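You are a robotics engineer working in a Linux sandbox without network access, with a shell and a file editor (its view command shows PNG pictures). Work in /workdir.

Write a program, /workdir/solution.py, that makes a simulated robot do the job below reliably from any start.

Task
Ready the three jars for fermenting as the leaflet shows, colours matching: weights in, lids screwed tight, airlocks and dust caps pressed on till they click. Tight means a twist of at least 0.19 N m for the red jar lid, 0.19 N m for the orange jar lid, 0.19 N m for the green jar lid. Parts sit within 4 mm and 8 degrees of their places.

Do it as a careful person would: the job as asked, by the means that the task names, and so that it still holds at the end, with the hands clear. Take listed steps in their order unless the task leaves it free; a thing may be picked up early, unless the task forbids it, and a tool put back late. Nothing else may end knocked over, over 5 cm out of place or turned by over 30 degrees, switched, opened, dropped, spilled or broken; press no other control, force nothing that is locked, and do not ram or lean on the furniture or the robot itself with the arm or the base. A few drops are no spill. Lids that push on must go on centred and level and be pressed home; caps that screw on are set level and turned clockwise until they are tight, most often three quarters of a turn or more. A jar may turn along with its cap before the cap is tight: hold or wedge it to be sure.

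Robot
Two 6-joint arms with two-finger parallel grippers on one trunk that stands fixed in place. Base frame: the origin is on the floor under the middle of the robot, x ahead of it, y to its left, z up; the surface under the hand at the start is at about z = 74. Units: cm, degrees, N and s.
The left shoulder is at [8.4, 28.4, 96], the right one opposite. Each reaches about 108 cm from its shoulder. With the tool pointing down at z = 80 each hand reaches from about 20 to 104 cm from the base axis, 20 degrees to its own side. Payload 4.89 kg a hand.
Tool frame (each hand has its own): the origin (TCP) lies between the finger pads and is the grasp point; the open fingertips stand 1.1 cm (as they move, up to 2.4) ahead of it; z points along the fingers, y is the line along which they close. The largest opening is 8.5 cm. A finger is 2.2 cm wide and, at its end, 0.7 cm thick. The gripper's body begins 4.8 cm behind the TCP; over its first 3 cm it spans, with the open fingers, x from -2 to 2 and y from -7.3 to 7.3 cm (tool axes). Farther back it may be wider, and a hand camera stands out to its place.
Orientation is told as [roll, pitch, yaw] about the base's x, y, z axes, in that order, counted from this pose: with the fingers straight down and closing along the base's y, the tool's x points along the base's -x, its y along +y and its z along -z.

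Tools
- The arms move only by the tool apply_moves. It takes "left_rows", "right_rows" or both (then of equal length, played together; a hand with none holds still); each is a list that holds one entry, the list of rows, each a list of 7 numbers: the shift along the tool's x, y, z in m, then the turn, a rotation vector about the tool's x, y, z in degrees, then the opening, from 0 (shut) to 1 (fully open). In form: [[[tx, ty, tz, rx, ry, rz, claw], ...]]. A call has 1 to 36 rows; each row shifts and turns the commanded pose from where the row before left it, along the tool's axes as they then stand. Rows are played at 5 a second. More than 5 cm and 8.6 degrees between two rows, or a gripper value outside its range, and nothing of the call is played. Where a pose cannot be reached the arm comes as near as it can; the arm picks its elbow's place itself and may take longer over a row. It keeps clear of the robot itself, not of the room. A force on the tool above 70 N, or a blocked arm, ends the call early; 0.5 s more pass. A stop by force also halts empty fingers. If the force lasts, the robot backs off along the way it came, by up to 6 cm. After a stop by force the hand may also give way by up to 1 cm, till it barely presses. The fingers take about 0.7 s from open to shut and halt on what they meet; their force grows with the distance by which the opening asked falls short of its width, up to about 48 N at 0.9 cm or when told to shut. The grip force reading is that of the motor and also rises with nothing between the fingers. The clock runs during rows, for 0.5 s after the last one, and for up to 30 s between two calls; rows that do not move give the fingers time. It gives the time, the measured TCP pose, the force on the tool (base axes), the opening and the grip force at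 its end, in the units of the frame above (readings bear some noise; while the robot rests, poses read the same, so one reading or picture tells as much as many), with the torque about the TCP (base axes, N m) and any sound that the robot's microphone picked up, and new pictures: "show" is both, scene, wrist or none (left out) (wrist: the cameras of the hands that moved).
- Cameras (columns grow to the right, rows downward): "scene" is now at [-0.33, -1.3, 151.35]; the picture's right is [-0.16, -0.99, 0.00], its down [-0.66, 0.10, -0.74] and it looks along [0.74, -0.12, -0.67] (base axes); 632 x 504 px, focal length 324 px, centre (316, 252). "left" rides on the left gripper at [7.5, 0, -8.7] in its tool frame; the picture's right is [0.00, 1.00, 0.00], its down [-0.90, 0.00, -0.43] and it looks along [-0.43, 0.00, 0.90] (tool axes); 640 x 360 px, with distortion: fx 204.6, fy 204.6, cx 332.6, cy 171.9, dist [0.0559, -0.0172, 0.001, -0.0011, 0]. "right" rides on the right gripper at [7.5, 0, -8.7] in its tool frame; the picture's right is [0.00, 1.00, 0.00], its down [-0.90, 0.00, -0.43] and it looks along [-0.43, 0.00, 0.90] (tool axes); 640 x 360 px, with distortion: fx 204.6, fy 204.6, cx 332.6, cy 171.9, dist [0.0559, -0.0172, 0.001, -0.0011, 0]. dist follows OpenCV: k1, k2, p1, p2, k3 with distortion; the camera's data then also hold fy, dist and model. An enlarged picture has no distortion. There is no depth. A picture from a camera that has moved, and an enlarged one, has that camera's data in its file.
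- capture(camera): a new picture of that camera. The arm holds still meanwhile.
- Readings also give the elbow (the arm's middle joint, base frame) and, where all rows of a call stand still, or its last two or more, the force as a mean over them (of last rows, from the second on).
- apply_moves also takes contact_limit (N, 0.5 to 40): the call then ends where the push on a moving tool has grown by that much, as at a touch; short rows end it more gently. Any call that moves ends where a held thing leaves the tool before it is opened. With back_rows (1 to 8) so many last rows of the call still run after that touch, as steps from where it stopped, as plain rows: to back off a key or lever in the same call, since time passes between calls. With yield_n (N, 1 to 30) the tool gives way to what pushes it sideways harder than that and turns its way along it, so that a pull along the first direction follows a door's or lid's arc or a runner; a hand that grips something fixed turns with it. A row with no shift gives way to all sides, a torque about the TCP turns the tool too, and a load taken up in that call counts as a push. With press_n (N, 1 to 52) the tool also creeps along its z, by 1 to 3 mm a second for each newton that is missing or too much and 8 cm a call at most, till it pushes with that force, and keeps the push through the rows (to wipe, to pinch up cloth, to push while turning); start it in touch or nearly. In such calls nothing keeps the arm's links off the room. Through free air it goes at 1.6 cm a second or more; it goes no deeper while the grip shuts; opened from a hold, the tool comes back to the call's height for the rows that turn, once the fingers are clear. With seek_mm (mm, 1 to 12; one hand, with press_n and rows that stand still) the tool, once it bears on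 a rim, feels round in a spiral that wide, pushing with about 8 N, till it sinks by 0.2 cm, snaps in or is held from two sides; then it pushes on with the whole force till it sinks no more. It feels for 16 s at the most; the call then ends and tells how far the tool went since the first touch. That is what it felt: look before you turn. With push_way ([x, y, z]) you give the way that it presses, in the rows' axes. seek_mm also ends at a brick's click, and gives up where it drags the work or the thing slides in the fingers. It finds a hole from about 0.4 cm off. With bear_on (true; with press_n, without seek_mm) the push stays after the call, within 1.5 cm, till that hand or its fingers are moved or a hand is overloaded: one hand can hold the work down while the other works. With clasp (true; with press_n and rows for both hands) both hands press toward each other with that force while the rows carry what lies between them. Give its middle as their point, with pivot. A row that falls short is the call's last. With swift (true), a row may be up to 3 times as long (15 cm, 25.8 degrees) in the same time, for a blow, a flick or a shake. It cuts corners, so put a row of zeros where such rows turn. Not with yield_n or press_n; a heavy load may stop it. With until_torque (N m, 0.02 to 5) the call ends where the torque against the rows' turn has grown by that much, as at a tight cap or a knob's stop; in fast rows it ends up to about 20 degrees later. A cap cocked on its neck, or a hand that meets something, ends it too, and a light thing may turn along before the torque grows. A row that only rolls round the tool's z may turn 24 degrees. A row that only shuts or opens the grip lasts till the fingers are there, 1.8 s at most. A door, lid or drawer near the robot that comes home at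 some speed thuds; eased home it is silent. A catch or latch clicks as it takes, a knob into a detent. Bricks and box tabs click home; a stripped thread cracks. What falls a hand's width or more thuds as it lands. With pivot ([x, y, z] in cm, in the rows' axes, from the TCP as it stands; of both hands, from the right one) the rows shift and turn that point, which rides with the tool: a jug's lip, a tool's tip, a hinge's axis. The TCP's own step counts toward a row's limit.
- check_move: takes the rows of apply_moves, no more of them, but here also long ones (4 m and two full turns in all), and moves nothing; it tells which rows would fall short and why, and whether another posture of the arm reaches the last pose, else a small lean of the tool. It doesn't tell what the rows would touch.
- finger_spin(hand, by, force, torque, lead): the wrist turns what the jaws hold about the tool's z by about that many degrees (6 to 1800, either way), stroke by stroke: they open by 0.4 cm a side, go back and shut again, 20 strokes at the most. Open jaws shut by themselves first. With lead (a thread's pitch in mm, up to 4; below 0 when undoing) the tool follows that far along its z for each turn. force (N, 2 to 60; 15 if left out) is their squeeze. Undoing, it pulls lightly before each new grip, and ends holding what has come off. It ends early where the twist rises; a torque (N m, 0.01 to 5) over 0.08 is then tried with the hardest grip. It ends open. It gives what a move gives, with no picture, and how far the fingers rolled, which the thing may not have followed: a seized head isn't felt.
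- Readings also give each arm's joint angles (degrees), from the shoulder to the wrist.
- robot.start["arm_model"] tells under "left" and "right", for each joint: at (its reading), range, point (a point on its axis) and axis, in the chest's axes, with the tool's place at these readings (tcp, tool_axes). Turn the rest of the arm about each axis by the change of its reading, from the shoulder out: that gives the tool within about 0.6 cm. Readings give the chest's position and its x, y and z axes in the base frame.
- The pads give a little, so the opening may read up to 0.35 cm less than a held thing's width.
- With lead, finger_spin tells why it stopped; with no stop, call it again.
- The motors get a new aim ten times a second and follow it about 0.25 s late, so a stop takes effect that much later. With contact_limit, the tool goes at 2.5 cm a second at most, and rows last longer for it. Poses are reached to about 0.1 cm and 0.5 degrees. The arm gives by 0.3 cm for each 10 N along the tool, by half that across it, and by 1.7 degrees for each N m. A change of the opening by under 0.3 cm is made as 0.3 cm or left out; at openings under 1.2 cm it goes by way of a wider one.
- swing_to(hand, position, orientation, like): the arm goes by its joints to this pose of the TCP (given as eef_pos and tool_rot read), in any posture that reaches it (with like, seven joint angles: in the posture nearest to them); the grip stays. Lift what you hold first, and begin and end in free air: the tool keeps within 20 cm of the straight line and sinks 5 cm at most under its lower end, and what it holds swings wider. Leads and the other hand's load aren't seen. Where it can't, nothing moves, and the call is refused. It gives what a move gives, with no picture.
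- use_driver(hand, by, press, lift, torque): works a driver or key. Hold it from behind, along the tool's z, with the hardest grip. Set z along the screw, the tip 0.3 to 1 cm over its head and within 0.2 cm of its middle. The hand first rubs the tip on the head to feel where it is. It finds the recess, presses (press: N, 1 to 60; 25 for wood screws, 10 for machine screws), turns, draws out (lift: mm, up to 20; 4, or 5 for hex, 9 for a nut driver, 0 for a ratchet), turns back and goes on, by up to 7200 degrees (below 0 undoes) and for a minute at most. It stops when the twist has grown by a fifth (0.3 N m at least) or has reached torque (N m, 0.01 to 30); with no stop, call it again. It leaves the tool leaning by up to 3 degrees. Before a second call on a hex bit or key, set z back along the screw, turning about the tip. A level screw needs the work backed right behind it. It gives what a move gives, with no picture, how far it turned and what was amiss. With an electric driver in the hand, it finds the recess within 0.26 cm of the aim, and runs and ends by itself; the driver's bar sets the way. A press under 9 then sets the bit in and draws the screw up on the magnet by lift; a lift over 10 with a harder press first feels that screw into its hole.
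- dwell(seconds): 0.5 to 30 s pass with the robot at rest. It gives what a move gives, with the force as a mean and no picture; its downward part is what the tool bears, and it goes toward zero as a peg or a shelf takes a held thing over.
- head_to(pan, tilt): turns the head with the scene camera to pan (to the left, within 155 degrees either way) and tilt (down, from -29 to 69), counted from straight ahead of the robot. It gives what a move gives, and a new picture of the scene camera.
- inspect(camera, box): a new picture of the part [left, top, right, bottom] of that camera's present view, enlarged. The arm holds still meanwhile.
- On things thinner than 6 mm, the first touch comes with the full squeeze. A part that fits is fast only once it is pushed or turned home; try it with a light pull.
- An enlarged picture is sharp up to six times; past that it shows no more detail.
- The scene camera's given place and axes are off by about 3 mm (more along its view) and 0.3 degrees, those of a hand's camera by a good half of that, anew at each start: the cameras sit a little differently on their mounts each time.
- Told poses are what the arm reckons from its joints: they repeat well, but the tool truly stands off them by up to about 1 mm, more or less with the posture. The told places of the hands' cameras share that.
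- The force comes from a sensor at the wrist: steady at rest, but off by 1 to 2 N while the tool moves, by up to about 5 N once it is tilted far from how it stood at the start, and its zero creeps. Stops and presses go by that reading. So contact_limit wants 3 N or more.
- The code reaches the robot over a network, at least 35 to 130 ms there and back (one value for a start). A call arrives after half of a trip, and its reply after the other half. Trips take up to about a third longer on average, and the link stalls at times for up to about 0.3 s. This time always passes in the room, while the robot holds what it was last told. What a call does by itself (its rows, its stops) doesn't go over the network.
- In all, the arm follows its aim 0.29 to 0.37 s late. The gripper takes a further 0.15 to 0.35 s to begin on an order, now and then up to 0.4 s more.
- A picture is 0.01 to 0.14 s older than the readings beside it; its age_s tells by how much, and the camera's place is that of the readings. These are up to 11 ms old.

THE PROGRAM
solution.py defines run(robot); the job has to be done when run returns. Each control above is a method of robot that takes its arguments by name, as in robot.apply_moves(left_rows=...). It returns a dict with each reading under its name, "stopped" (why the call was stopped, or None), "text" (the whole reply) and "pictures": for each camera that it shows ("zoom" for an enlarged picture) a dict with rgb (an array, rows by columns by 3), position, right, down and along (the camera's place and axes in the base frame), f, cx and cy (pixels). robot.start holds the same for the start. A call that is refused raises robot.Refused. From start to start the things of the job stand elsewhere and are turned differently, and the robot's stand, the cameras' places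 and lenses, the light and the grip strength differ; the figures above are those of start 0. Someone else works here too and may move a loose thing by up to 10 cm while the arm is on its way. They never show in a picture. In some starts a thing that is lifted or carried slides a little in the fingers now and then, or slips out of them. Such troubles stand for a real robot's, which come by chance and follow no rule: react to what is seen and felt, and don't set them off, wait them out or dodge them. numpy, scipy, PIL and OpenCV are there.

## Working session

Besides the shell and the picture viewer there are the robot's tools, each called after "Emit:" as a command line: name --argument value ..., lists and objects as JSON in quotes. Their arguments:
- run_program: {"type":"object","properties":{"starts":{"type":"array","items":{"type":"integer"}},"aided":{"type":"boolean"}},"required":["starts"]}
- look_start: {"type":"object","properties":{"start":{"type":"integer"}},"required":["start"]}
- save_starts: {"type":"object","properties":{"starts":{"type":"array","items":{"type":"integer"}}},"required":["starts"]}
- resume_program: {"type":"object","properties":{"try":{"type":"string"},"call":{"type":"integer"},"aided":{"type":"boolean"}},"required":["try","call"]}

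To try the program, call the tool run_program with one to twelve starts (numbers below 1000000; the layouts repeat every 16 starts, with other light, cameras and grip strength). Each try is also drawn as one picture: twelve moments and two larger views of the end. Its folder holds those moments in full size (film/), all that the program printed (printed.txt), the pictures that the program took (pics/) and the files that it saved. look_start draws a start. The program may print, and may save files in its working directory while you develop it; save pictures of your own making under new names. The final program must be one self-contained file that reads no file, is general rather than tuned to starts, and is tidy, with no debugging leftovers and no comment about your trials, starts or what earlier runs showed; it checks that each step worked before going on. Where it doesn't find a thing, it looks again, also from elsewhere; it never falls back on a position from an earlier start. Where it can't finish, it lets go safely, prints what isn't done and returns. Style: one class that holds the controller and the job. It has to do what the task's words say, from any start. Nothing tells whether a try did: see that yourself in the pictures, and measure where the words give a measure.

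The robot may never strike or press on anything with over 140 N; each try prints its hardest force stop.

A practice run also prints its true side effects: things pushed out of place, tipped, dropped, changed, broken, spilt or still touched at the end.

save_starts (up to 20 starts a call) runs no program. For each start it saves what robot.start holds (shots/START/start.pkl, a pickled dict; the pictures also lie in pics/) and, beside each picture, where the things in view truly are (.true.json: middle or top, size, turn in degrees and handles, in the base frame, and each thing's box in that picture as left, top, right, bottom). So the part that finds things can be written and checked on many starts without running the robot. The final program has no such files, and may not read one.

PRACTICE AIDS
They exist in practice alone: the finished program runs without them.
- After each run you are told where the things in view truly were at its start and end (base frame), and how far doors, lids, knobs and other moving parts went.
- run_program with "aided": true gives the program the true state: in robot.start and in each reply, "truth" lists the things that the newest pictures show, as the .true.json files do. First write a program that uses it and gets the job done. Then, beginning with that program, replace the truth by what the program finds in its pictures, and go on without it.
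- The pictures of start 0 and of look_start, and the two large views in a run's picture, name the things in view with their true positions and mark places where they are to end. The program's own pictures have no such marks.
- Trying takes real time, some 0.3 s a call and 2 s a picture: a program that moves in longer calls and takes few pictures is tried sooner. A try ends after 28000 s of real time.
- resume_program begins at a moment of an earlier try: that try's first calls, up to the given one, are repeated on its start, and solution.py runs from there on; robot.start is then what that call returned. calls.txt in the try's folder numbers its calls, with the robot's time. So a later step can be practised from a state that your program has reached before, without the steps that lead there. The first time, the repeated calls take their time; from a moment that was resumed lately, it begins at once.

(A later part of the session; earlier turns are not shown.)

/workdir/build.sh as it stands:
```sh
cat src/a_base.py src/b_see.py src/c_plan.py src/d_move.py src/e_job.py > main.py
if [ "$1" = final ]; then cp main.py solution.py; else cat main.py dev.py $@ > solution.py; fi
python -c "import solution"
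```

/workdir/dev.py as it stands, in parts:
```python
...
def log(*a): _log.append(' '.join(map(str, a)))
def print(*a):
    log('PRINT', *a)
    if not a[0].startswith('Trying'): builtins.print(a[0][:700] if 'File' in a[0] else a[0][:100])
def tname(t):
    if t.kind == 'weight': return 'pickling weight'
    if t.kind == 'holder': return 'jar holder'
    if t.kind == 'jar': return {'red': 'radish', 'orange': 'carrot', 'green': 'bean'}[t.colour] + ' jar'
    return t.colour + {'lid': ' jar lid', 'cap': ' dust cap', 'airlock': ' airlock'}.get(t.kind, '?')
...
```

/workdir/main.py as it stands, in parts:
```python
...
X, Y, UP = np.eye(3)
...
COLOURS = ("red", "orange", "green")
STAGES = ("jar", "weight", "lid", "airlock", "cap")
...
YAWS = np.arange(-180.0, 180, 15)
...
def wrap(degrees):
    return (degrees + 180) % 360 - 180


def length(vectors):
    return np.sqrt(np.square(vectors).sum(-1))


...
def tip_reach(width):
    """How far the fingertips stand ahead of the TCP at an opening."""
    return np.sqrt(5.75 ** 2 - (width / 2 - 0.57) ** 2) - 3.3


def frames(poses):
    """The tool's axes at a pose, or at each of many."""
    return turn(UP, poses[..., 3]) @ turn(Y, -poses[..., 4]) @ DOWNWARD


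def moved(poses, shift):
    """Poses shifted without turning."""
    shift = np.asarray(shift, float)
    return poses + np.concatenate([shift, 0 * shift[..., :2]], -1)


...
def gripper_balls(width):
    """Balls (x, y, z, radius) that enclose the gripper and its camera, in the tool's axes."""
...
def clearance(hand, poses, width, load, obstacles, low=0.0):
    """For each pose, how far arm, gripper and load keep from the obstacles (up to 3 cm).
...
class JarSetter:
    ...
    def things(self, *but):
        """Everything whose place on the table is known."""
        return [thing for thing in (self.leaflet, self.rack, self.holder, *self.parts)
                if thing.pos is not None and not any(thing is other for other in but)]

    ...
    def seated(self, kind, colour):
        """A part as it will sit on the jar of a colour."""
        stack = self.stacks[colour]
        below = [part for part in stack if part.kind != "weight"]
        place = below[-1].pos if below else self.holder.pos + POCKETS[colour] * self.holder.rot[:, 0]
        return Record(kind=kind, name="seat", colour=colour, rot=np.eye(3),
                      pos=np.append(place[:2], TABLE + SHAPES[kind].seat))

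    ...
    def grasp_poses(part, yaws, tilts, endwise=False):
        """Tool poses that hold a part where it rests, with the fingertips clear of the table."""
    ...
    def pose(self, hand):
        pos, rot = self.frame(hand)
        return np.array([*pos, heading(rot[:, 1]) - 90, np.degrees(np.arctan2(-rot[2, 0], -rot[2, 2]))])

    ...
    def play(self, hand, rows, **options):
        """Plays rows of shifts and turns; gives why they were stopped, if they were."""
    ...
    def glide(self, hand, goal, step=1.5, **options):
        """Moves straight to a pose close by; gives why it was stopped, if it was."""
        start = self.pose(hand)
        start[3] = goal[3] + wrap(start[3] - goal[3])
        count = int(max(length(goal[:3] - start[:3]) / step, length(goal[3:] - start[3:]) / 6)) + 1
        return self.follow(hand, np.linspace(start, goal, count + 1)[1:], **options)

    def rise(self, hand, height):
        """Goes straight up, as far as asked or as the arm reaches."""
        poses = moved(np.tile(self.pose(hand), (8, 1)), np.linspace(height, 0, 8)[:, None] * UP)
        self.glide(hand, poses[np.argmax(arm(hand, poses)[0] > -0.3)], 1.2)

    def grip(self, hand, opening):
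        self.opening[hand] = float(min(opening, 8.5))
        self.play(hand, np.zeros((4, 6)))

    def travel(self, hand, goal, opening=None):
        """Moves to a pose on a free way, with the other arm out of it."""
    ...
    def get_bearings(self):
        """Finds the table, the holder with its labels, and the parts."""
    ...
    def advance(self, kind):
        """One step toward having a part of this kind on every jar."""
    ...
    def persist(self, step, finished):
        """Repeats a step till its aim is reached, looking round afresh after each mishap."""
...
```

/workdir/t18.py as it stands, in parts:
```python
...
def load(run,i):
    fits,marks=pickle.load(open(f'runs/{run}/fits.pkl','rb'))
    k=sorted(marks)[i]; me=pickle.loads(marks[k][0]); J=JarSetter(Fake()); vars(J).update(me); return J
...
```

```bash
cd /workdir && cat src/c_plan.py
```

```text
    # ---------------------------------------------------------------- planning

    def seated(self, kind, colour):
        """A part as it will sit on the jar of a colour."""
        stack = self.stacks[colour]
        below = [part for part in stack if part.kind != "weight"]
        place = below[-1].pos if below else self.holder.pos + POCKETS[colour] * self.holder.rot[:, 0]
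        return Record(kind=kind, name="seat", colour=colour, rot=np.eye(3),
                      pos=np.append(place[:2], TABLE + SHAPES[kind].seat))

    def built_by(self, kind):
        """All that may stand in the holder by the time that a part of this kind is needed."""
        return [self.seated(stage, colour) for stage in STAGES[:STAGES.index(kind) + 1] for colour in COLOURS]

    def open_seats(self, part):
        """The colours of the jars that are ready for a part."""
        return [colour for colour, stack in self.stacks.items()
                if part.colour in (colour, "white") and len(stack) == STAGES.index(part.kind)]

    def jar_for(self, part):
        """The colour of the jar that a part is bound for."""
        return part.colour if part.colour in COLOURS else (*self.open_seats(part), "orange")[0]

    def loose(self):
        """The parts that are known to lie about."""
        return [part for part in self.parts if part.pos is not None and part.stack is None]

    @staticmethod
    def grasp_poses(part, yaws, tilts, endwise=False):
        """Tool poses that hold a part where it rests, with the fingertips clear of the table."""
        shape, (height, width, depth) = SHAPES[part.kind], grip_on(part)
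        poses = np.zeros((len(yaws), 5))
        poses[:, 3], poses[:, 4] = yaws, tilts
        along = frames(poses)[..., 2]
        if endwise:
            return moved(poses, middle(part) + (shape.radius - 0.2 - tip_reach(shape.height)) * along)
        pinch = part.pos + height * part.rot[:, 2]
        lowest = pinch[2] + depth * along[:, 2] - 0.6 * length(along[:, :2])
        poses[:, 2] = np.maximum(TABLE + 0.3 - lowest, 0)
        return moved(poses, pinch + (depth - tip_reach(width)) * along)

    @staticmethod
    def gripped(part, pos, rot):
        """A part's pose in the tool's axes, once the shutting fingers have lined it up."""
        load = in_tool(part, pos, rot)
        centre, axis = middle(load) * (1, 0, 1), load.rot[:, 2]
        load.rot = turn(X, -90 * np.sign(axis[1])) if abs(axis[1]) > 0.8 else turn(Y, 180 + attitude(load))
        load.pos = centre - load.rot[:, 2] * SHAPES[part.kind].height / 2
        return load

    @staticmethod
    def hover_rise(part):
        """How far over its grasp the open hand waits and looks."""
        pinch = part.pos + grip_on(part)[0] * part.rot[:, 2]
        return max(4.2, (middle(part) + extents(part) - pinch)[2] + 2.5)

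    def grasps(self, part, obstacles, price=lambda hand, tilt: 0):
        """The free grasps on a resting part, the best first.

        price gives the cost of going on with a hand at an attitude, or None where that can't be.
        A part on its side may be taken askew, and an airlock even by its ends (a skew of 90).
        """
        lying, rise, found = lean_of(part) % 180, self.hover_rise(part), []
        skews = (0,) if not lying else (0, 10, 25, 90) if part.kind == "airlock" else (0, 10, 25)
        for hand, skew in product(SIDES, skews):
            yaws = heading(part.rot[:, 2]) + np.unique(wrap(np.add.outer((0, 180), (-skew, skew))))
            yaws, tilts = np.transpose(list(product(yaws if lying else YAWS, TILTS)))
            endwise = skew == 90
            poses = self.grasp_poses(part, yaws, tilts, endwise)
            spare, poses[:, 3], _ = arm(hand, moved(poses, rise * UP))
            axes = part.rot[:, 2] @ frames(poses)
            attitudes = np.rint(np.degrees(np.arctan2(-axes[:, 0], -axes[:, 2])))
            costs = np.array([price(hand, 180 if endwise else tilt) for tilt in attitudes], float)
            costs += min(skew / 6, 12) + np.abs(tilts) / 20 + np.abs(poses[:, 3]) / 150 + 1 / (0.5 + np.abs(spare))
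            costs += sum(4 * (length(poses - failed) < 8) for failed in self.failed_grasps)
            keep = np.isfinite(costs) & (spare > 0)
            if not keep.any():
                continue
            poses, costs = poses[keep], costs[keep]
            width = SHAPES[part.kind].height if endwise else grip_on(part)[1]
            span = (width + FINGER * np.sin(np.radians(skew % 90))) / np.cos(np.radians(skew % 90))
            slacks = np.minimum([1.4, 0.9, 0.45], (8.5 - span) / 2)
            column = np.concatenate([moved(poses, height * UP) for height in (0, 2, rise)])
            gaps = np.array([clearance(hand, column, span + 2 * slack, None, obstacles).reshape(3, -1).min(0)
                             for slack in slacks])
            gaps = np.minimum(gaps, clearance(hand, poses, width, None, obstacles))
            risks = np.where(gaps > 0.15, 2.5 / np.maximum(gaps, 0.15) + 1.5 / slacks[:, None], np.inf)
            found += [Record(hand=hand, pose=pose, endwise=endwise, width=width, cost=cost + risk.min(),
                             opening=span + 2 * slacks[risk.argmin()])
                      for pose, cost, risk in zip(poses, costs, risks.T) if np.isfinite(risk.min())]
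        return sorted(found, key=lambda grasp: grasp.cost)

    @staticmethod
    def releases(hand, load, centre, tilt, rise, peek, obstacles):
        """The free ways to bring a load's middle down to a place and let go, the best first.

        Each begins at a pose that is higher by rise, and aside by peek to clear the camera's view.
        """
        poses, width = np.array([(0, 0, 0, yaw, tilt) for yaw in YAWS]), load.width
        poses = moved(poses, centre - frames(poses) @ middle(load))
        looks = moved(poses, rise * UP + peek * turn(UP, YAWS) @ X)
        spare, looks[:, 3], _ = arm(hand, looks)
        if (spare < 0).all():
            return []
        poses[:, 3] = arm(hand, poses)[1]
        column = np.concatenate([poses, moved(poses, rise / 2 * UP), moved(poses, (rise - 1.2) * UP)])
        gaps = np.minimum(clearance(hand, column, min(width + 1.2, 8.5), None, obstacles).reshape(3, -1).min(0),
                          clearance(hand, looks, width, load, obstacles) - 0.4)
        found = [Record(pose=pose, look=look, cost=2.5 / gap + 1 / (0.5 + room) + abs(pose[3]) / 150)
                 for pose, look, gap, room in zip(poses, looks, gaps, spare)
                 if gap > 0.4 and abs(pose[3] - look[3]) < 1]
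        return sorted(found, key=lambda release: release.cost)

    def mountings(self, hand, load, colour):
        """The ways to mount a held part on the jar of a colour, the best first."""
        shape, tilt = SHAPES[load.kind], attitude(load)
        if abs(load.rot[1, 2]) > 0.8 or not shape.tilts[0] <= tilt <= shape.tilts[2]:
            return []
        obstacles = self.things(self.holder, load.part, *self.stacks[colour])
        return self.releases(hand, load, middle(self.seated(load.kind, colour)), tilt, shape.entry + 2.2,
                             3 if tilt < 20 else 0, obstacles)

    def mounting_price(self, part, colour):
        """A function that gives the cost of mounting a part with a hand at a tilt, or None."""
        @cache
        def price(hand, tilt):
            seated = copy_of(self.seated(part.kind, colour), part=part, width=grip_on(part)[1])
            pose = self.grasp_poses(seated, [0], [tilt])[0]
            for way in self.mountings(hand, self.gripped(seated, pose[:3], frames(pose)), colour):
                return way.cost + abs(tilt - SHAPES[part.kind].tilts[1]) / 10
            return None
        return price

    def fastening(self, part):
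        """A hand and a pose to hold a mounted lid, or to set the fingertips on another part's top."""
        shape, obstacles = SHAPES[part.kind], self.things(self.holder, *self.stacks[part.stack])
        for tilt in (0,) if part.kind == "lid" else (0, 10, -10, 20, -20):
            pose = self.grasp_poses(part, [0], [tilt])[0]
            if part.kind != "lid":
                pose[:3] = part.pos + shape.height * UP - tip_reach(shape.radius) * frames(pose)[:, 2]
            load = copy_of(in_tool(part, pose[:3], frames(pose)), width=grip_on(part)[1])
            ways = [copy_of(way, hand=hand) for hand in SIDES
                    for way in self.releases(hand, load, middle(part), tilt, 3, 0, obstacles)]
            if ways:
                return min(ways, key=lambda way: way.cost + length(way.look - self.pose(way.hand)) / 30)
        raise RuntimeError(f"no hand can get over the {part.name}")

    def free_spots(self, part, start, goal, lying):
        """Places to put a part down on its way from start to goal, the best first."""
        spots = self.table_spots(8)
        shape = SHAPES[part.kind]
        room = np.min([distance(thing, spots + UP) for thing in self.things(part) + self.kept_clear], 0)
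        room -= max(shape.radius, shape.height / 2 if lying else 0)
        costs = (length(spots - start) + length(spots - goal)) / 10 + 12 / np.clip(room, 1, 6)
        costs += np.maximum(self.stretch(spots) - 82, 0) / 3 + 1.5 * ~self.on_table(spots, 13)
        usable = (room > 1.5) & (length((spots - start)[:, :2]) > 3)
        return spots[usable][np.argsort(costs[usable])]

    def stopover(self, part, colour, holds, start):
        """Of the holds (hand, load), the first that can put a part down where it is easy to mount
        from, with the way to do so; failing that, where a hand can at least take it up well."""
        obstacles, coming, price = self.things(part), self.built_by(part.kind), self.mounting_price(part, colour)
        spots = self.free_spots(part, start, self.seated(part.kind, colour).pos, setting_down(holds[0][1])[1])
        for onward, limit in ((price, 11), (price, 99), (lambda hand, tilt: 0, 6), (None, 0)):
            for spot in spots[:250]:
                for number, (hand, load) in enumerate(holds):
                    tilt, lean = setting_down(load)
                    ways = self.releases(hand, load, middle(resting(part, spot, 0, lean)), tilt, 4, 0, obstacles)
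                    for way in ways[::2] if lean else ways[:1]:
                        put = in_base(load, way.pose[:3], frames(way.pose))
                        if not onward or any(grasp.cost < limit
                                             for grasp in self.grasps(put, obstacles + coming, onward)):
                            return number, way
        return None, None

    def choose_grasp(self, part, colour, aside):
        """The grasp to take a part with: one that can mount it unless it is only to be put aside,
        else one that can bring it to a better place. None if it can't be taken as things stand."""
        obstacles = self.things(part)
        direct = [] if aside else self.grasps(part, obstacles, self.mounting_price(part, colour))
        if direct and direct[0].cost < 14:
            return copy_of(direct[0], direct=True)
        lean = 0 if part.kind == "airlock" else lean_of(part)
        grasps = self.grasps(part, obstacles, lambda hand, tilt: lean and abs(lean - 45 - abs(tilt)) / 3)
        if direct and all(direct[0].cost < grasp.cost + 12 for grasp in grasps):
            return copy_of(direct[0], direct=True)
        sorts = {}
        for grasp in grasps:
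            load = copy_of(self.gripped(part, grasp.pose[:3], frames(grasp.pose)), width=grasp.width)
            if grasp.cost < grasps[0].cost + 3:
                sorts.setdefault((grasp.hand, round(attitude(load))), (grasp, load))
        if not sorts:
            return None
        choice = list(sorts.values())[:3]
        number, way = self.stopover(part, colour, [(grasp.hand, load) for grasp, load in choice], part.pos)
        return way and copy_of(choice[number][0], direct=False, cost=choice[number][0].cost + 12)

    def gets_walled_in(self, part):
        """Whether a loose part will be much harder to take by the time that it is needed."""
        fixed = self.things(*self.loose())
        now, then = (min((grasp.cost for grasp in self.grasps(part, obstacles)), default=99)
                     for obstacles in (fixed, fixed + self.built_by(part.kind)))
        return then > now + 5

    def blockers(self, part):
        """The fewest loose parts that keep a hand from a part; the hand's room there is kept clear."""
        options = []
        for grasp in self.grasps(part, self.things(*self.loose()))[:60]:
            column = moved(grasp.pose, np.outer((0, 2, self.hover_rise(part)), UP))
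            options.append(([other for other in self.loose() if other is not part and clearance(
                grasp.hand, column, grasp.opening, None, [other]).min() < 0.4], grasp.pose))
        if not options:
            return []
        others, pose = min(options, key=lambda option: len(option[0]))
        hand = pose[:3] + gripper_balls(8.5)[:, :3] @ frames(pose).T
        self.kept_clear.append(self.box_round("room", hand, TABLE, TABLE + 5))
        return others

    def headroom(self):
        """How high over the table to travel, so as to pass over any loose thing wherever it is."""
        heights = [surface(part)[:, 2].max() - TABLE for part in self.loose()]
        heights += [SHAPES[part.kind].height for part in self.missing()]
        return max(heights + [HOLDER[2]]) + 1.2

    def route(self, hand, goal, width, load):
        """Poses to pass on a free way to the goal, found on a roadmap that is checked as needed."""
        ends = np.array([self.pose(hand), goal])
        ends[:, 3] = arm(hand, ends)[1]
        obstacles, base = self.things(), ARM_BASE * (1, -SIDES[hand], 1)
        nodes = [moved(end, rise * UP + pull * (base - end[:3]) * (1, 1, 0)) * (1, 1, 1, 1, keep)
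                 for end in ends for rise in (0, 4, 9, 15, 22) for pull in (0, 0.05, 0.15) for keep in (1, 0)]
        nodes += [moved(end, -back * frames(end)[:, 2]) for end in ends for back in (5, 12)]
        spread = self.chance.normal(size=(150, 5)) * (10, 10, 11, 20, 15)
        spread[:, 2] = np.abs(spread[:, 2])
        nodes = np.unique(np.concatenate([nodes, np.linspace(*ends, 150) + spread]).round(3), axis=0)
        at_ends, headroom = clearance(hand, ends, width, load, obstacles), self.headroom()

        def free(poses, margin):
            away = length(poses[:, None, :2] - ends[:, :2])
            needed = np.where(away < 3, np.minimum(at_ends - 0.1, margin), margin).min(1)
            low = np.interp(away.min(1), (2, 3, 5), (0, 4, headroom))
            spare, yaws, _ = arm(hand, poses)
            return ((clearance(hand, poses, width, load, obstacles, low) >= needed)
                    & (np.abs(yaws - poses[:, 3]) < 1)
                    & ((spare > 0) | (length(poses[:, None] - ends).min(1) < 1.5)))

        for margin in (2.0, 0.8):
            stops = np.concatenate([ends, nodes[free(nodes, margin)]])
            spans = length((stops[:, None] - stops) * (1, 1, 1.3, 0.2, 0.3))
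            costs, checked = spans + 3, set()
            for _ in range(600):
                total, previous = dijkstra(costs, indices=0, return_predecessors=True)
                if np.isinf(total[1]):
                    break
                path = [1]
                while path[0] != 0:
                    path.insert(0, previous[path[0]])
                for a, b in set(zip(path, path[1:])) - checked:
                    if not free(np.linspace(stops[a], stops[b], 3 + int(spans[a, b] / 1.2))[1:-1], margin).all():
                        costs[a, b] = costs[b, a] = np.inf
                        break
                    checked.add((a, b))
                else:
                    return stops[path]
        raise RuntimeError(f"the {hand} arm has no free way")

    def viewpoint(self, target, facing=None):
        """A hand and a free pose from which its camera looks down on a point, or at an upright face."""
        best = (np.inf, None, None)
        poses = np.array([(0, 0, 0, yaw, tilt) for yaw in YAWS for tilt in TILTS])
        sight = frames(poses) @ CAMERA_SIGHT
        for hand, away in product(SIDES, (22, 28, 36)):
            tried = moved(poses, target - away * sight - frames(poses) @ CAMERA_PLACE)
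            wanted = -UP if facing is None else -(UP + facing) / np.sqrt(2)
            costs = 10 * length(sight - wanted) + away / 10 + np.abs(arm(hand, tried)[1]) / 100
            costs[clearance(hand, tried, 8.5, None, self.things(), self.headroom() + 2) < 2.5] = np.inf
            best = min(best, (costs.min(), hand, tried[costs.argmin()]), key=lambda option: option[0])
        if best[1] is None:
            raise RuntimeError("no camera can be brought to look there")
        return best[1:]

    def holder_goal(self):
        """The nearest pose of the holder at which an upright hand reaches all its pockets, and the
        parts that are in the way there."""
        holder, best = self.holder, (np.inf, None, None)
        shifts = np.array([(x, y, 0) for x in np.arange(-20, 6, 0.5) for y in np.arange(-15, 15.5, 0.5)])
        for swing in (0, -6, 6, -12, 12, -19, 19, -26, 26, -45, 45):
            rot = turn(UP, swing) @ holder.rot
            pockets = holder.pos + shifts[:, None] + np.outer(list(POCKETS.values()), rot[:, 0])
            tried = shifts[(self.stretch(pockets).max(1) < 88.8) & self.on_table(pockets, 9).all(1)]
            costs = length(tried) + abs(swing) / 12 + 4 * (length(tried) > 4.5) + 4 * (abs(swing) > 26)
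            blocked = []
            for thing in self.things(holder):
                if thing.kind in SHAPES:
                    points = load_balls(thing)[:, :3]
                else:
                    box = corners(thing)
                    points = np.concatenate([np.linspace(box[i], box[(i + 1) % 4], 20) for i in range(4)])
                points[:, 2] = TABLE + 1
                needed = min(2.2 if thing.kind == "airlock" else 1.2, distance(holder, points).min() - 0.05)
                gaps = [distance(copy_of(holder, rot=turn(UP, t * swing) @ holder.rot),
                                 points - t * tried[:, None]).min(1) for t in (0.33, 0.67, 1)]
                blocked.append((thing, np.min(gaps, 0) < needed))
                costs[blocked[-1][1]] += 3.5 if thing.kind in SHAPES else np.inf
            if len(costs) and costs.min() < best[0]:
                best = (costs.min(), copy_of(holder, pos=holder.pos + tried[costs.argmin()], rot=rot),
                        [thing for thing, hits in blocked if hits[costs.argmin()]])
        if best[1] is None:
            raise RuntimeError("there is no room for the holder within reach")
        return best[1:]

    def holder_carry(self, goal):
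        """A hand and the poses that carry the holder to its goal by the wood between two pockets."""
        holder, best = self.holder, (np.inf, None, None)
        swing = wrap(heading(goal.rot[:, 0]) - heading(holder.rot[:, 0]))
        for hand, web, flip, tilt in product(SIDES, (-4.25, 4.25), (-90, 90), range(-32, 33, 8)):
            poses = np.array([(*(place.pos + web * place.rot[:, 0] + 1.5 * UP),
                               heading(holder.rot[:, 0]) + flip + turned, tilt)
                              for place, turned in ((holder, 0), (goal, swing))])
            along = frames(poses)[..., 2]
            poses = moved(poses, 0.7 * along * (1, 1, 0) - tip_reach(WEB) * along)
            way = np.concatenate([np.linspace(*poses, 6), moved(poses, 4.5 * UP)])
            spare, yaws, _ = arm(hand, way)
            gap = clearance(hand, way, WEB + 2, None, self.things(holder)).min()
            if gap > 0.5 and np.ptp(yaws) < 90:
                cost = abs(tilt) / 8 + 2 / gap + 1 / (0.5 + spare.min()) + abs(yaws[0]) / 150
                best = min(best, (cost, hand, poses), key=lambda option: option[0])
        return best[1:]
```

```bash
cd /workdir && python - <<'E'
import json,glob
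for n in range(16):
    T=json.load(open(glob.glob(f'shots/{n}/pics/*scene.true.json')[0]))
    th=T['things'] if isinstance(T,dict) else T
    for t in th:
        if t['name']=='jar holder': print(n,t)
    if n==0: print([k for k in T] if isinstance(T,dict) else '', [t for t in th if 'lid' in t['name']][:1])
E
cat sim.py | head -120
```

```text
0 {'name': 'jar holder', 'centre': [80.0, -9.7, 75.4], 'size': [26.0, 8.4, 2.8], 'yaw': 6.0, 'tilt': 0, 'foot_top_z': [74.0, 76.8], 'box': [282, 234, 324, 295]}
['time_s', 'things'] [{'name': 'red jar lid', 'centre': [71.0, -54.6, 74.9], 'size': [5.8, 5.8, 1.9], 'yaw': 180.0, 'tilt': 0, 'foot_top_z': [74.0, 75.9], 'box': [426, 259, 445, 274]}]
1 {'name': 'jar holder', 'centre': [86.8, -10.7, 75.4], 'size': [26.0, 8.4, 2.8], 'yaw': -92.0, 'tilt': 0, 'foot_top_z': [74.0, 76.8], 'box': [301, 271, 375, 292]}
2 {'name': 'jar holder', 'centre': [86.0, -11.0, 75.4], 'size': [26.0, 8.4, 2.8], 'yaw': -88.0, 'tilt': 0, 'foot_top_z': [74.0, 76.8], 'box': [301, 230, 362, 250]}
3 {'name': 'jar holder', 'centre': [86.7, -19.6, 75.4], 'size': [26.0, 8.4, 2.8], 'yaw': -85.0, 'tilt': 0, 'foot_top_z': [74.0, 76.8], 'box': [276, 217, 347, 249]}
4 {'name': 'jar holder', 'centre': [87.8, -12.9, 75.4], 'size': [26.0, 8.4, 2.8], 'yaw': 102.0, 'tilt': 0, 'foot_top_z': [74.0, 76.8], 'box': [287, 220, 359, 251]}
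5 {'name': 'jar holder', 'centre': [86.3, -16.3, 75.4], 'size': [26.0, 8.4, 2.8], 'yaw': -89.0, 'tilt': 0, 'foot_top_z': [74.0, 76.8], 'box': [310, 229, 386, 253]}
6 {'name': 'jar holder', 'centre': [91.6, -5.1, 75.4], 'size': [26.0, 8.4, 2.8], 'yaw': -92.0, 'tilt': 0, 'foot_top_z': [74.0, 76.8], 'box': [286, 258, 357, 278]}
7 {'name': 'jar holder', 'centre': [90.2, -7.0, 75.4], 'size': [26.0, 8.4, 2.8], 'yaw': 89.0, 'tilt': 0, 'foot_top_z': [74.0, 76.8], 'box': [293, 232, 349, 249]}
8 {'name': 'jar holder', 'centre': [86.9, -3.3, 75.4], 'size': [26.0, 8.4, 2.8], 'yaw': -88.0, 'tilt': 0, 'foot_top_z': [74.0, 76.8], 'box': [296, 227, 365, 247]}
9 {'name': 'jar holder', 'centre': [83.2, -23.9, 75.4], 'size': [26.0, 8.4, 2.8], 'yaw': -86.0, 'tilt': 0, 'foot_top_z': [74.0, 76.8], 'box': [309, 234, 374, 260]}
10 {'name': 'jar holder', 'centre': [85.6, -4.4, 75.4], 'size': [26.0, 8.4, 2.8], 'yaw': -89.0, 'tilt': 0, 'foot_top_z': [74.0, 76.8], 'box': [281, 231, 346, 253]}
11 {'name': 'jar holder', 'centre': [89.7, -0.7, 75.4], 'size': [26.0, 8.4, 2.8], 'yaw': -129.0, 'tilt': 0, 'foot_top_z': [74.0, 76.8], 'box': [293, 244, 351, 285]}
12 {'name': 'jar holder', 'centre': [87.0, -15.0, 75.4], 'size': [26.0, 8.4, 2.8], 'yaw': -90.0, 'tilt': 0, 'foot_top_z': [74.0, 76.8], 'box': [301, 229, 367, 251]}
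13 {'name': 'jar holder', 'centre': [87.0, -15.0, 75.4], 'size': [26.0, 8.4, 2.8], 'yaw': -90.0, 'tilt': 0, 'foot_top_z': [74.0, 76.8], 'box': [311, 252, 384, 273]}
14 {'name': 'jar holder', 'centre': [88.6, -24.0, 75.4], 'size': [26.0, 8.4, 2.8], 'yaw': -89.0, 'tilt': 0, 'foot_top_z': [74.0, 76.8], 'box': [259, 214, 333, 247]}
15 {'name': 'jar holder', 'centre': [87.0, 5.0, 75.4], 'size': [26.0, 8.4, 2.8], 'yaw': -90.0, 'tilt': 0, 'foot_top_z': [74.0, 76.8], 'box': [272, 267, 336, 285]}
"""offline planning test: python sim.py layouts... (>=16: random layouts)"""
import sys,time,pickle,traceback
from main import *
from u import truth
np.set_printoptions(precision=1,suppress=True,linewidth=200)
import os; TUMBLE=os.environ.get('TUMBLE')
class Refused(Exception): pass
class Fake:
    Refused=Refused
    def __init__(s):
        s.p={h:PARKED[h][:3].copy() for h in SIDES}; s.R={h:DOWNWARD.copy() for h in SIDES}; s.w={h:8.5 for h in SIDES}; s.t=0; s.calls=0; s.floor=0; s.start=s.read()
    def read(s):
        d={'stopped':None,'text':''}
        for h in SIDES: d.update({h+'_eef_pos':s.p[h].copy(),h+'_tool_rot':Rotation.from_matrix(s.R[h]@DOWNWARD).as_euler('xyz',degrees=True),h+'_width':s.w[h]})
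        return d
    def apply_moves(s,**k):
        s.calls+=1
        for h in SIDES:
            for r in k.get(h+'_rows',[[]])[0]:
                assert length(np.array(r[:3]))<=.05 and length(np.array(r[3:6]))<=8.6,r
                s.p[h]+=s.R[h]@r[:3]*100; s.R[h]=s.R[h]@turn(np.array(r[3:6]),1); s.w[h]=max(r[6]*8.5,s.floor); s.t+=.2
        s.t+=.6; return s.read()
def layout(n):
    if n<16:
        T=truth(n); L={}
        h=[t for t in T if 'holder' in t['name']][0]; L['holder']=(h['centre'],h['yaw'])
        L['rack']=([90.3,{0:-43.6,11:-25.4,6:-34.2}.get(n,h['centre'][1]-30.3)],-90); L['leaf']=({0:104.3,2:102.5,6:103,7:103.5}.get(n,107),h['centre'][1]-5)
        ws=iter(('first','second','third'))
        for t in T:
            m=t['name'].replace('radish','red').replace('carrot','orange').replace('bean','green').replace('jar lid','lid').replace('dust ','')
            if 'weight' in m: m=next(ws)+' weight'
            L[m]=(t['centre'],t['yaw'],t['tilt'])
        return L
    g=np.random.default_rng(n); hy=g.uniform(-24,5)
    return dict(holder=([g.uniform(80,92),hy],g.choice([-90+g.uniform(-6,6),g.uniform(-180,180)])),rack=([90.3,hy-30.3],-90),leaf=(g.uniform(106,109),hy-5),g=g)
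class Sim(JarSetter):
    def setup(s,n):
        L=layout(n); s.log=[]
        s.table=Record(kind='table',pos=np.array([94,L['holder'][0][1]-6,71.]),rot=np.eye(3),size=np.array([73,129.,3]))
        s.leaflet=Record(kind='leaflet',name='leaflet',pos=np.array([L['leaf'][0]+8,L['leaf'][1],74]),rot=np.eye(3),size=np.array([16,44,28.]))
        for t in(s.holder,s.rack): t.pos=np.array([*L[t.name][0][:2],74.]); t.rot=turn(UP,L[t.name][1])
        for p in s.parts:
            if p.name in L:
                c,y,t=L[p.name]; r=resting(p,np.array(c),y,90*round(t/90)); r.pos[2]+=.7*(p.kind=='airlock' and t<45)
            else:
                g=L.get('g') or np.random.default_rng(0); hy=s.holder.pos[1]
                lo,hi={'jar':(-5,50),'weight':(-12,45),'lid':(-55,8),'airlock':(-48,0),'cap':(-35,30)}[p.kind]
                while True:
                    r=resting(p,np.array([g.uniform(65,106),hy+g.uniform(lo,hi)]),g.uniform(0,360),90*(p.kind=='airlock'))
                    if s.stretch(r.pos)<104 and min(distance(o,load_balls(r)[:,:3]).min() for o in s.things())>1.3: break
            if TUMBLE and p.kind!='airlock' and p.name.split()[0] in('red','first'):
                g=np.random.default_rng(n); t=resting(p,middle(r),g.uniform(0,360),g.choice(list(SHAPES[p.kind].grips)[1:]))
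                if min(distance(o,load_balls(t)[:,:3]).min() for o in s.things())>.5: r=t
            p.pos,p.rot=r.pos,r.rot
    def get_bearings(s): pass
    def recover(s):
        for h in SIDES: s.park(h)
    def look_over(s,p):
        l=np.degrees(np.arccos(p.rot[2,2])); r=resting(p,middle(p),heading(p.rot[:,2]),0 if l<65 else lean_of(p)); p.pos,p.rot=r.pos,r.rot; s.log[-1]+=f'~{l:.0f}'
    def look(s,*a): return Record(eye=np.array([0,0,150.]))
    def watch(s,*a): return s.look()
    def showing(s,*a): return np.zeros(1)
    def refind(s,*a): return True
    def find_seat(s,*a): return True
    def check_load(s,*a): return False
    def fit(s,v,t,*a): return t,1
    def share_of(s,*a): return 1
    def screw_down(s,h,l): l.fast=True
    def glide(s,*a,**k): return super().glide(*a,**k) or sys._getframe(1).f_code.co_name in('fasten','put_aside')
    def press_home(s,h,f): s.clicked=f[-1]>40
    def take(s,p,g):
        s.robot.floor=g.width; s.log.append(f"{p.name[0]}{p.kind[0].upper()}:{g.hand[0]}{g.pose[4]:.0f}{'E'*int(g.endwise)}({g.cost:.0f})"); super().take(p,g)
    def put_aside(s,c):
        p=s.load.part; super().put_aside(c); s.log[-1]+=f'>[{p.pos[0]:.0f},{p.pos[1]:.0f}]'
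    def holder_carry(s,g):
        r=super().holder_carry(g); s.robot.floor=WEB; s.log.append(f'HOLDER{r[0]} {length(g.pos-s.holder.pos):.1f}cm {wrap(heading(g.rot[:,0])-heading(s.holder.rot[:,0])):.0f}deg'); return r
if __name__=='__main__':
  brief=sys.argv[1]=='-b'
  for n in map(int,sys.argv[1+brief:]):
    J=Sim(Fake()); J.setup(n); t=time.time()
    try: J.run()
    except Exception: traceback.print_exc()
    ok=sum(map(len,J.stacks.values()))==15
    print(n,'OK' if ok else 'FAIL',f'cpu{time.time()-t:.0f} sim{J.robot.t:.0f} ops{len(J.log)}',' '.join(x for x in J.log if not ok or not brief and('>' in x or 'HOLD' in x or int(x.split('(')[1].split(')')[0])>9)),flush=True)
```

```bash
cd /workdir && cat > e15.py <<'E'

class Exp(Dev):
    only = None
    def open_seats(s, part): return [c for c in super().open_seats(part) if s.only in (None, c)]
    def yaws(s, lid):
        s.robot.capture(camera='right'); T = {t['name']: t['yaw'] for t in s.robot.truth}
        return np.array([T.get(tname(lid), np.nan), T.get(tname(s.stacks[lid.stack][0]), np.nan)])
    def run(s):
        s.get_bearings(); s.persist(s.fetch_holder, s.holder_in_reach)
        c = s.only = max(COLOURS, key=lambda c: s.seated('jar', c).pos[1])
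        for i, kind in enumerate(STAGES[:3]):
            s.persist(lambda: s.advance(kind), lambda: len(s.stacks[c]) > i and s.stacks[c][-1].fast)
        jar, _, lid = s.stacks[c]
        log('EXPERIMENT from call', s.robot.n)
        def balls(p, w): b = gripper_balls(w); return p[:3] + b[:, :3] @ frames(p).T, b[:, 3]
        best = (-9,)
        for yaw, tilt in product(YAWS, (-78, -72, -66, 66, 60)):
            p = np.array([0, 0, 0, yaw, tilt]); p = moved(p, jar.pos + 5.5 * UP + (1.1 - tip_reach(5.5)) * frames(p)[:, 2])
            back = moved(p, -6 * frames(p)[:, 2])
            g = clearance('left', np.array([p, back]), 7.0, None, s.things(*s.stacks[c])).min()
            if g < 0.5: continue
            A, ra = balls(p, 5.5)
            for ry in range(-120, 121, 30):
                m = 9
                for d in (-40, 0, 50):
                    B, rb = balls(s.grasp_poses(lid, [ry + d], [0])[0], 7.2)
                    m = min(m, (length(A[:, None] - B) - ra[:, None] - rb).min())
                if m + 0.3 * g - abs(ry) / 300 > best[0]: best = (m + 0.3 * g - abs(ry) / 300, p, back, ry)
        _, p, back, ry = best; log('hold', best)
        g = s.grasp_poses(lid, [ry], [0])[0]
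        s.travel('right', moved(g, 6 * UP), 7.2); s.park = lambda h: None
        s.travel('left', back, 7.2); s.glide('left', p, 0.6, contact_limit=6); s.grip('left', 0)
        h = 'right'; s.glide(h, g, 0.45, contact_limit=5)
        idle = s.robot.dwell(seconds=1)[h + '_moment'][2]; y0 = s.yaws(lid); s.grip(h, 0); t0 = s.pose(h)[3]
        def step(a):
            s.play(h, [[0, 0, 0, 0, 0, a]] + [[0] * 6] * 2); m = s.state[h + '_moment'][2] - idle
            heard = re.findall('heard.*', s.state['text']); y = -wrap(s.yaws(lid) - y0)
            out.append(f"{y[0] - y[1]:.0f}:{m:.2f}" + ''.join(heard)); log('step tool', -wrap(s.pose(h)[3] - t0), 'lid, jar', y, 'M', m)
            return m
        out = []
        if s.holder.pos[1] > -4:
            for k in range(14): step(-3)
            out.append('|')
            for k in range(10): step(3)
        for k in range(34):
            if step(2) > 1.0: break
        builtins.print(lid.name, 'grip', s.state['right_grip_force'], ' '.join(out))
        s.grip(h, 7.2); s.rise(h, 6); s.grip('left', 7.2); s.glide('left', back)
Dev = Exp
E
./build.sh e15.py
```

```text
(no output)
```

Emit:
run_program --starts '[106,104,111,97]' --aided true

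```text
start 106: the program ran to its end; ended at 217 s after 104 calls; force stops 0; side effects: none; picture: runs/026_start106/film.png
truly, at the start (base frame, cm): jar holder middle [85.6, -4.4, 75.4], turned -89.0 degrees; radish jar middle [81.5, 31.9, 79.2], turned 137.0 degrees; pickling weight middle [66.7, -1.7, 75.1], turned 55.0 degrees; carrot jar middle [70.6, 19.7, 79.2], turned 125.0 degrees; pickling weight middle [100.0, 25.3, 75.1], turned -119.0 degrees; bean jar middle [86.3, 19.6, 79.2], turned -73.0 degrees; pickling weight middle [66.4, 8.5, 75.1], turned -94.0 degrees; red jar lid middle [70.8, -48.8, 74.9], turned -91.0 degrees; red airlock middle [81.4, -26.3, 75.6], turned 110.0 degrees; red dust cap middle [66.5, -12.4, 74.7], turned -152.0 degrees; orange jar lid middle [97.6, 2.6, 74.9], turned 111.0 degrees; orange airlock middle [68.0, -31.6, 75.6], turned 170.0 degrees; orange dust cap middle [69.3, -22.7, 74.7], turned -103.0 degrees; green jar lid middle [79.1, -41.4, 74.9], turned 176.0 degrees; green airlock middle [75.8, -6.1, 75.6], turned -9.0 degrees; green dust cap middle [94.7, -17.5, 74.7], turned -133.0 degrees
truly, at the end (base frame, cm): jar holder middle [85.6, -4.4, 75.4], turned -89.0 degrees; radish jar middle [85.6, 4.2, 80.0], turned 167.0 degrees; pickling weight middle [85.6, 4.2, 83.5], turned 100.0 degrees; carrot jar middle [70.6, 19.7, 79.2], turned 125.0 degrees; pickling weight middle [100.0, 25.3, 75.1], turned -119.0 degrees; bean jar middle [86.3, 19.6, 79.2], turned -73.0 degrees; pickling weight middle [66.4, 8.5, 75.1], turned -94.0 degrees; red jar lid middle [85.6, 4.2, 85.0], turned 155.0 degrees; red airlock middle [81.4, -26.3, 75.6], turned 110.0 degrees; red dust cap middle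 [66.5, -12.4, 74.7], turned -152.0 degrees; orange jar lid middle [97.6, 2.6, 74.9], turned 111.0 degrees; orange dust cap middle [69.3, -22.7, 74.7], turned -103.0 degrees; green airlock middle [75.8, -6.1, 75.6], turned -9.0 degrees; green dust cap middle [75.0, -15.0, 74.7], turned -118.0 degrees; fermenting set leaflet middle [114.8, -0.3, 87.3], turned -89.0 degrees; airlock block middle [90.0, -34.0, 74.8], turned -90.0 degrees
Traceback (most recent call last):
  File "solution.py", line 1766, in run
    J.run()
    ~~~~~^^
  File "solution.py", line 1801, in run
    s.travel('right', moved(g, 6 * UP), 7.2); s.park = lambda h: None
    ~~~~~~~~^^^^^^^^^^^^^^^^^^^^^^^^^^^^^^^^
  File "solution.py", line 1218, in travel
    raise RuntimeError(f"the {hand} arm didn't get where it should")
RuntimeError: the right arm didn't get where it should

real 248s cpu 7s mishaps 1 slips 0 {'red': 'jwl', 'orange': '', 'green': ''}

start 104: the program ran to its end; ended at 214 s after 103 calls; force stops 0; side effects: none; picture: runs/026_start104/film.png
truly, at the start (base frame, cm): jar holder middle [86.9, -3.3, 75.4], turned -88.0 degrees; radish jar middle [77.1, 2.7, 79.2], turned 2.0 degrees; pickling weight middle [88.7, 19.7, 75.1], turned -46.0 degrees; carrot jar middle [94.5, 43.0, 79.2], turned -33.0 degrees; pickling weight middle [98.4, 8.1, 75.1], turned 57.0 degrees; bean jar middle [76.3, 11.3, 79.2], turned 149.0 degrees; pickling weight middle [78.0, 32.0, 75.1], turned 21.0 degrees; red jar lid middle [91.1, -50.2, 74.9], turned -70.0 degrees; red airlock middle [97.2, -4.9, 75.6], turned 110.0 degrees; red dust cap middle [66.0, -18.3, 74.7], turned -60.0 degrees; orange jar lid middle [78.4, -27.2, 74.9], turned 51.0 degrees; orange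 airlock middle [99.2, -32.5, 75.6], turned 126.0 degrees; orange dust cap middle [66.7, -28.8, 74.7], turned -17.0 degrees; green jar lid middle [98.0, -19.9, 74.9], turned -117.0 degrees; green airlock middle [77.4, -16.1, 75.6], turned 67.0 degrees; green dust cap middle [69.2, -0.3, 74.7], turned 73.0 degrees
truly, at the end (base frame, cm): jar holder middle [86.5, -4.8, 75.4], turned -83.0 degrees; radish jar middle [85.6, 3.6, 80.0], turned 121.0 degrees; pickling weight middle [88.7, 19.7, 75.1], turned -46.0 degrees; carrot jar middle [94.5, 43.0, 79.2], turned -33.0 degrees; pickling weight middle [98.4, 8.1, 75.1], turned 57.0 degrees; bean jar middle [76.3, 11.3, 79.2], turned 149.0 degrees; pickling weight middle [85.5, 3.6, 83.5], turned 94.0 degrees; red jar lid middle [85.6, 3.6, 85.0], turned -92.0 degrees; red airlock middle [72.1, 22.2, 75.6], turned -89.0 degrees; red dust cap middle [66.0, -18.3, 74.7], turned -60.0 degrees; orange jar lid middle [78.4, -27.2, 74.9], turned 51.0 degrees; orange airlock middle [99.2, -32.5, 75.6], turned 126.0 degrees; orange dust cap middle [66.7, -28.8, 74.7], turned -17.0 degrees; green jar lid middle [98.0, -19.9, 74.9], turned -117.0 degrees; green airlock middle [77.4, -16.1, 75.6], turned 67.0 degrees; green dust cap middle [69.2, -0.3, 74.7], turned 73.0 degrees
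Traceback (most recent call last):
  File "solution.py", line 1766, in run
    J.run()
    ~~~~~^^
  File "solution.py", line 1801, in run
    s.travel('right', moved(g, 6 * UP), 7.2); s.park = lambda h: None
    ~~~~~~~~^^^^^^^^^^^^^^^^^^^^^^^^^^^^^^^^
  File "solution.py", line 1218, in travel
    raise RuntimeError(f"the {hand} arm didn't get where it should")
RuntimeError: the right arm didn't get where it should

real 243s cpu 9s mishaps 1 slips 0 {'red': 'jwl', 'orange': '', 'green': ''}

start 111: the program ran to its end; ended at 229 s after 111 calls; force stops 0; side effects: none; picture: runs/026_start111/film.png
truly, at the start (base frame, cm): jar holder middle [87.0, 5.0, 75.4], turned -90.0 degrees; radish jar middle [82.5, 24.4, 79.2], turned 129.0 degrees; pickling weight middle [68.2, 33.2, 75.1], turned 17.0 degrees; carrot jar middle [92.7, 33.8, 79.2], turned -39.0 degrees; pickling weight middle [71.8, 13.1, 75.1], turned -44.0 degrees; bean jar middle [96.3, 17.6, 79.2], turned -180.0 degrees; pickling weight middle [75.4, 34.1, 75.1], turned 146.0 degrees; red jar lid middle [78.0, -27.9, 74.9], turned -27.0 degrees; red airlock middle [72.7, -15.2, 75.6], turned -124.0 degrees; red dust cap middle [71.2, 21.3, 74.7], turned 2.0 degrees; orange jar lid middle [78.0, -0.4, 74.9], turned -174.0 degrees; orange airlock middle [95.5, -5.9, 75.6], turned -57.0 degrees; orange dust cap middle [72.0, -36.2, 74.7], turned -141.0 degrees; green jar lid middle [68.0, -24.3, 74.9], turned 14.0 degrees; green airlock middle [79.0, -40.1, 75.6], turned -87.0 degrees; green dust cap middle [69.1, 0.7, 74.7], turned -3.0 degrees
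truly, at the end (base frame, cm): jar holder middle [86.1, 4.9, 75.4], turned -90.0 degrees; radish jar middle [86.2, 13.6, 80.0], turned 110.0 degrees; pickling weight middle [86.2, 13.5, 83.5], turned -3.0 degrees; carrot jar middle [92.7, 33.8, 79.2], turned -39.0 degrees; pickling weight middle [71.8, 13.1, 75.1], turned -44.0 degrees; bean jar middle [96.3, 17.6, 79.2], turned -180.0 degrees; pickling weight middle [75.4, 34.1, 75.1], turned 146.0 degrees; red jar lid middle [86.2, 13.6, 85.0], turned -130.0 degrees; red airlock middle [72.7, -15.2, 75.6], turned -124.0 degrees; red dust cap middle [71.2, 21.3, 74.7], turned 2.0 degrees; orange jar lid middle [75.0, -5.0, 74.9], turned -174.0 degrees; orange airlock middle [75.8, 4.5, 75.6], turned -15.0 degrees; orange dust cap middle [72.0, -36.2, 74.7], turned -141.0 degrees; green jar lid middle [68.0, -24.3, 74.9], turned 14.0 degrees; green airlock middle [79.0, -40.1, 75.6], turned -87.0 degrees; green dust cap middle [69.1, 0.7, 74.7], turned -3.0 degrees
Traceback (most recent call last):
  File "solution.py", line 1766, in run
    J.run()
    ~~~~~^^
  File "solution.py", line 1801, in run
    s.travel('right', moved(g, 6 * UP), 7.2); s.park = lambda h: None
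    ~~~~~~~~^^^^^^^^^^^^^^^^^^^^^^^^^^^^^^^^
  File "solution.py", line 1207, in travel
    path = self.route(hand, goal, max(self.width(hand), self.opening[hand]), self.load)
  File "solution.py", line 1072, in route
    raise RuntimeError(f"the {hand} arm has no free way")
RuntimeError: the right arm has no free way

real 263s cpu 13s mishaps 1 slips 0 {'red': 'jwl', 'orange': '', 'green': ''}

start 97: the program ran to its end; ended at 229 s after 136 calls; force stops 0; side effects: none; picture: runs/026_start97/film.png
truly, at the start (base frame, cm): jar holder middle [86.8, -10.7, 75.4], turned -92.0 degrees; radish jar middle [74.9, 28.3, 79.2], turned -21.0 degrees; pickling weight middle [80.8, 11.6, 75.1], turned 167.0 degrees; carrot jar middle [84.2, 41.2, 79.2], turned 0.0 degrees; pickling weight middle [98.1, -1.8, 75.1], turned 79.0 degrees; bean jar middle [75.5, -9.7, 79.2], turned -163.0 degrees; pickling weight middle [98.2, 6.0, 75.1], turned -2.0 degrees; red jar lid middle [98.5, -39.7, 74.9], turned -157.0 degrees; red airlock middle [73.8, -33.0, 75.6], turned -70.0 degrees; red dust cap middle [71.6, -1.2, 74.7], turned -143.0 degrees; orange jar lid middle [99.2, -11.6, 74.9], turned -67.0 degrees; orange airlock middle [82.3, -54.2, 75.6], turned -179.0 degrees; orange dust cap middle [82.8, -37.1, 74.7], turned 63.0 degrees; green jar lid middle [68.2, -21.5, 74.9], turned -41.0 degrees; green airlock middle [75.5, -56.8, 75.6], turned -73.0 degrees; green dust cap middle [78.4, 1.4, 74.7], turned -169.0 degrees
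truly, at the end (base frame, cm): jar holder middle [85.9, -12.3, 75.4], turned -92.0 degrees; radish jar middle [86.2, -4.0, 80.0], turned -34.0 degrees; pickling weight middle [86.2, -3.9, 83.5], turned 62.0 degrees; carrot jar middle [84.2, 41.2, 79.2], turned 0.0 degrees; pickling weight middle [98.1, -1.8, 75.1], turned 79.0 degrees; bean jar middle [75.5, -9.7, 79.2], turned -163.0 degrees; pickling weight middle [98.2, 6.0, 75.1], turned -2.0 degrees; red jar lid middle [86.2, -4.0, 85.0], turned 97.0 degrees; red airlock middle [73.8, -33.0, 75.6], turned -70.0 degrees; red dust cap middle [71.6, -1.2, 74.7], turned -143.0 degrees; orange jar lid middle [99.2, -11.6, 74.9], turned -67.0 degrees; orange airlock middle [82.3, -54.2, 75.6], turned -179.0 degrees; orange dust cap middle [82.8, -37.1, 74.7], turned 63.0 degrees; green jar lid middle [68.2, -21.5, 74.9], turned -41.0 degrees; green airlock middle [75.5, -56.8, 75.6], turned -73.0 degrees; green dust cap middle [78.4, 1.4, 74.7], turned -169.0 degrees
red lid grip 39.2 1:0.29 2:0.34 4:0.29 6:0.34 9:0.24 9:0.69 9:0.88 10:0.79 9:0.84 9:0.85 9:0.81 9:0.88 9:0.94 9:0.92 9:0.99 9:1.04
real 296s cpu 9s mishaps 0 slips 0 {'red': 'jwl', 'orange': '', 'green': ''}
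```

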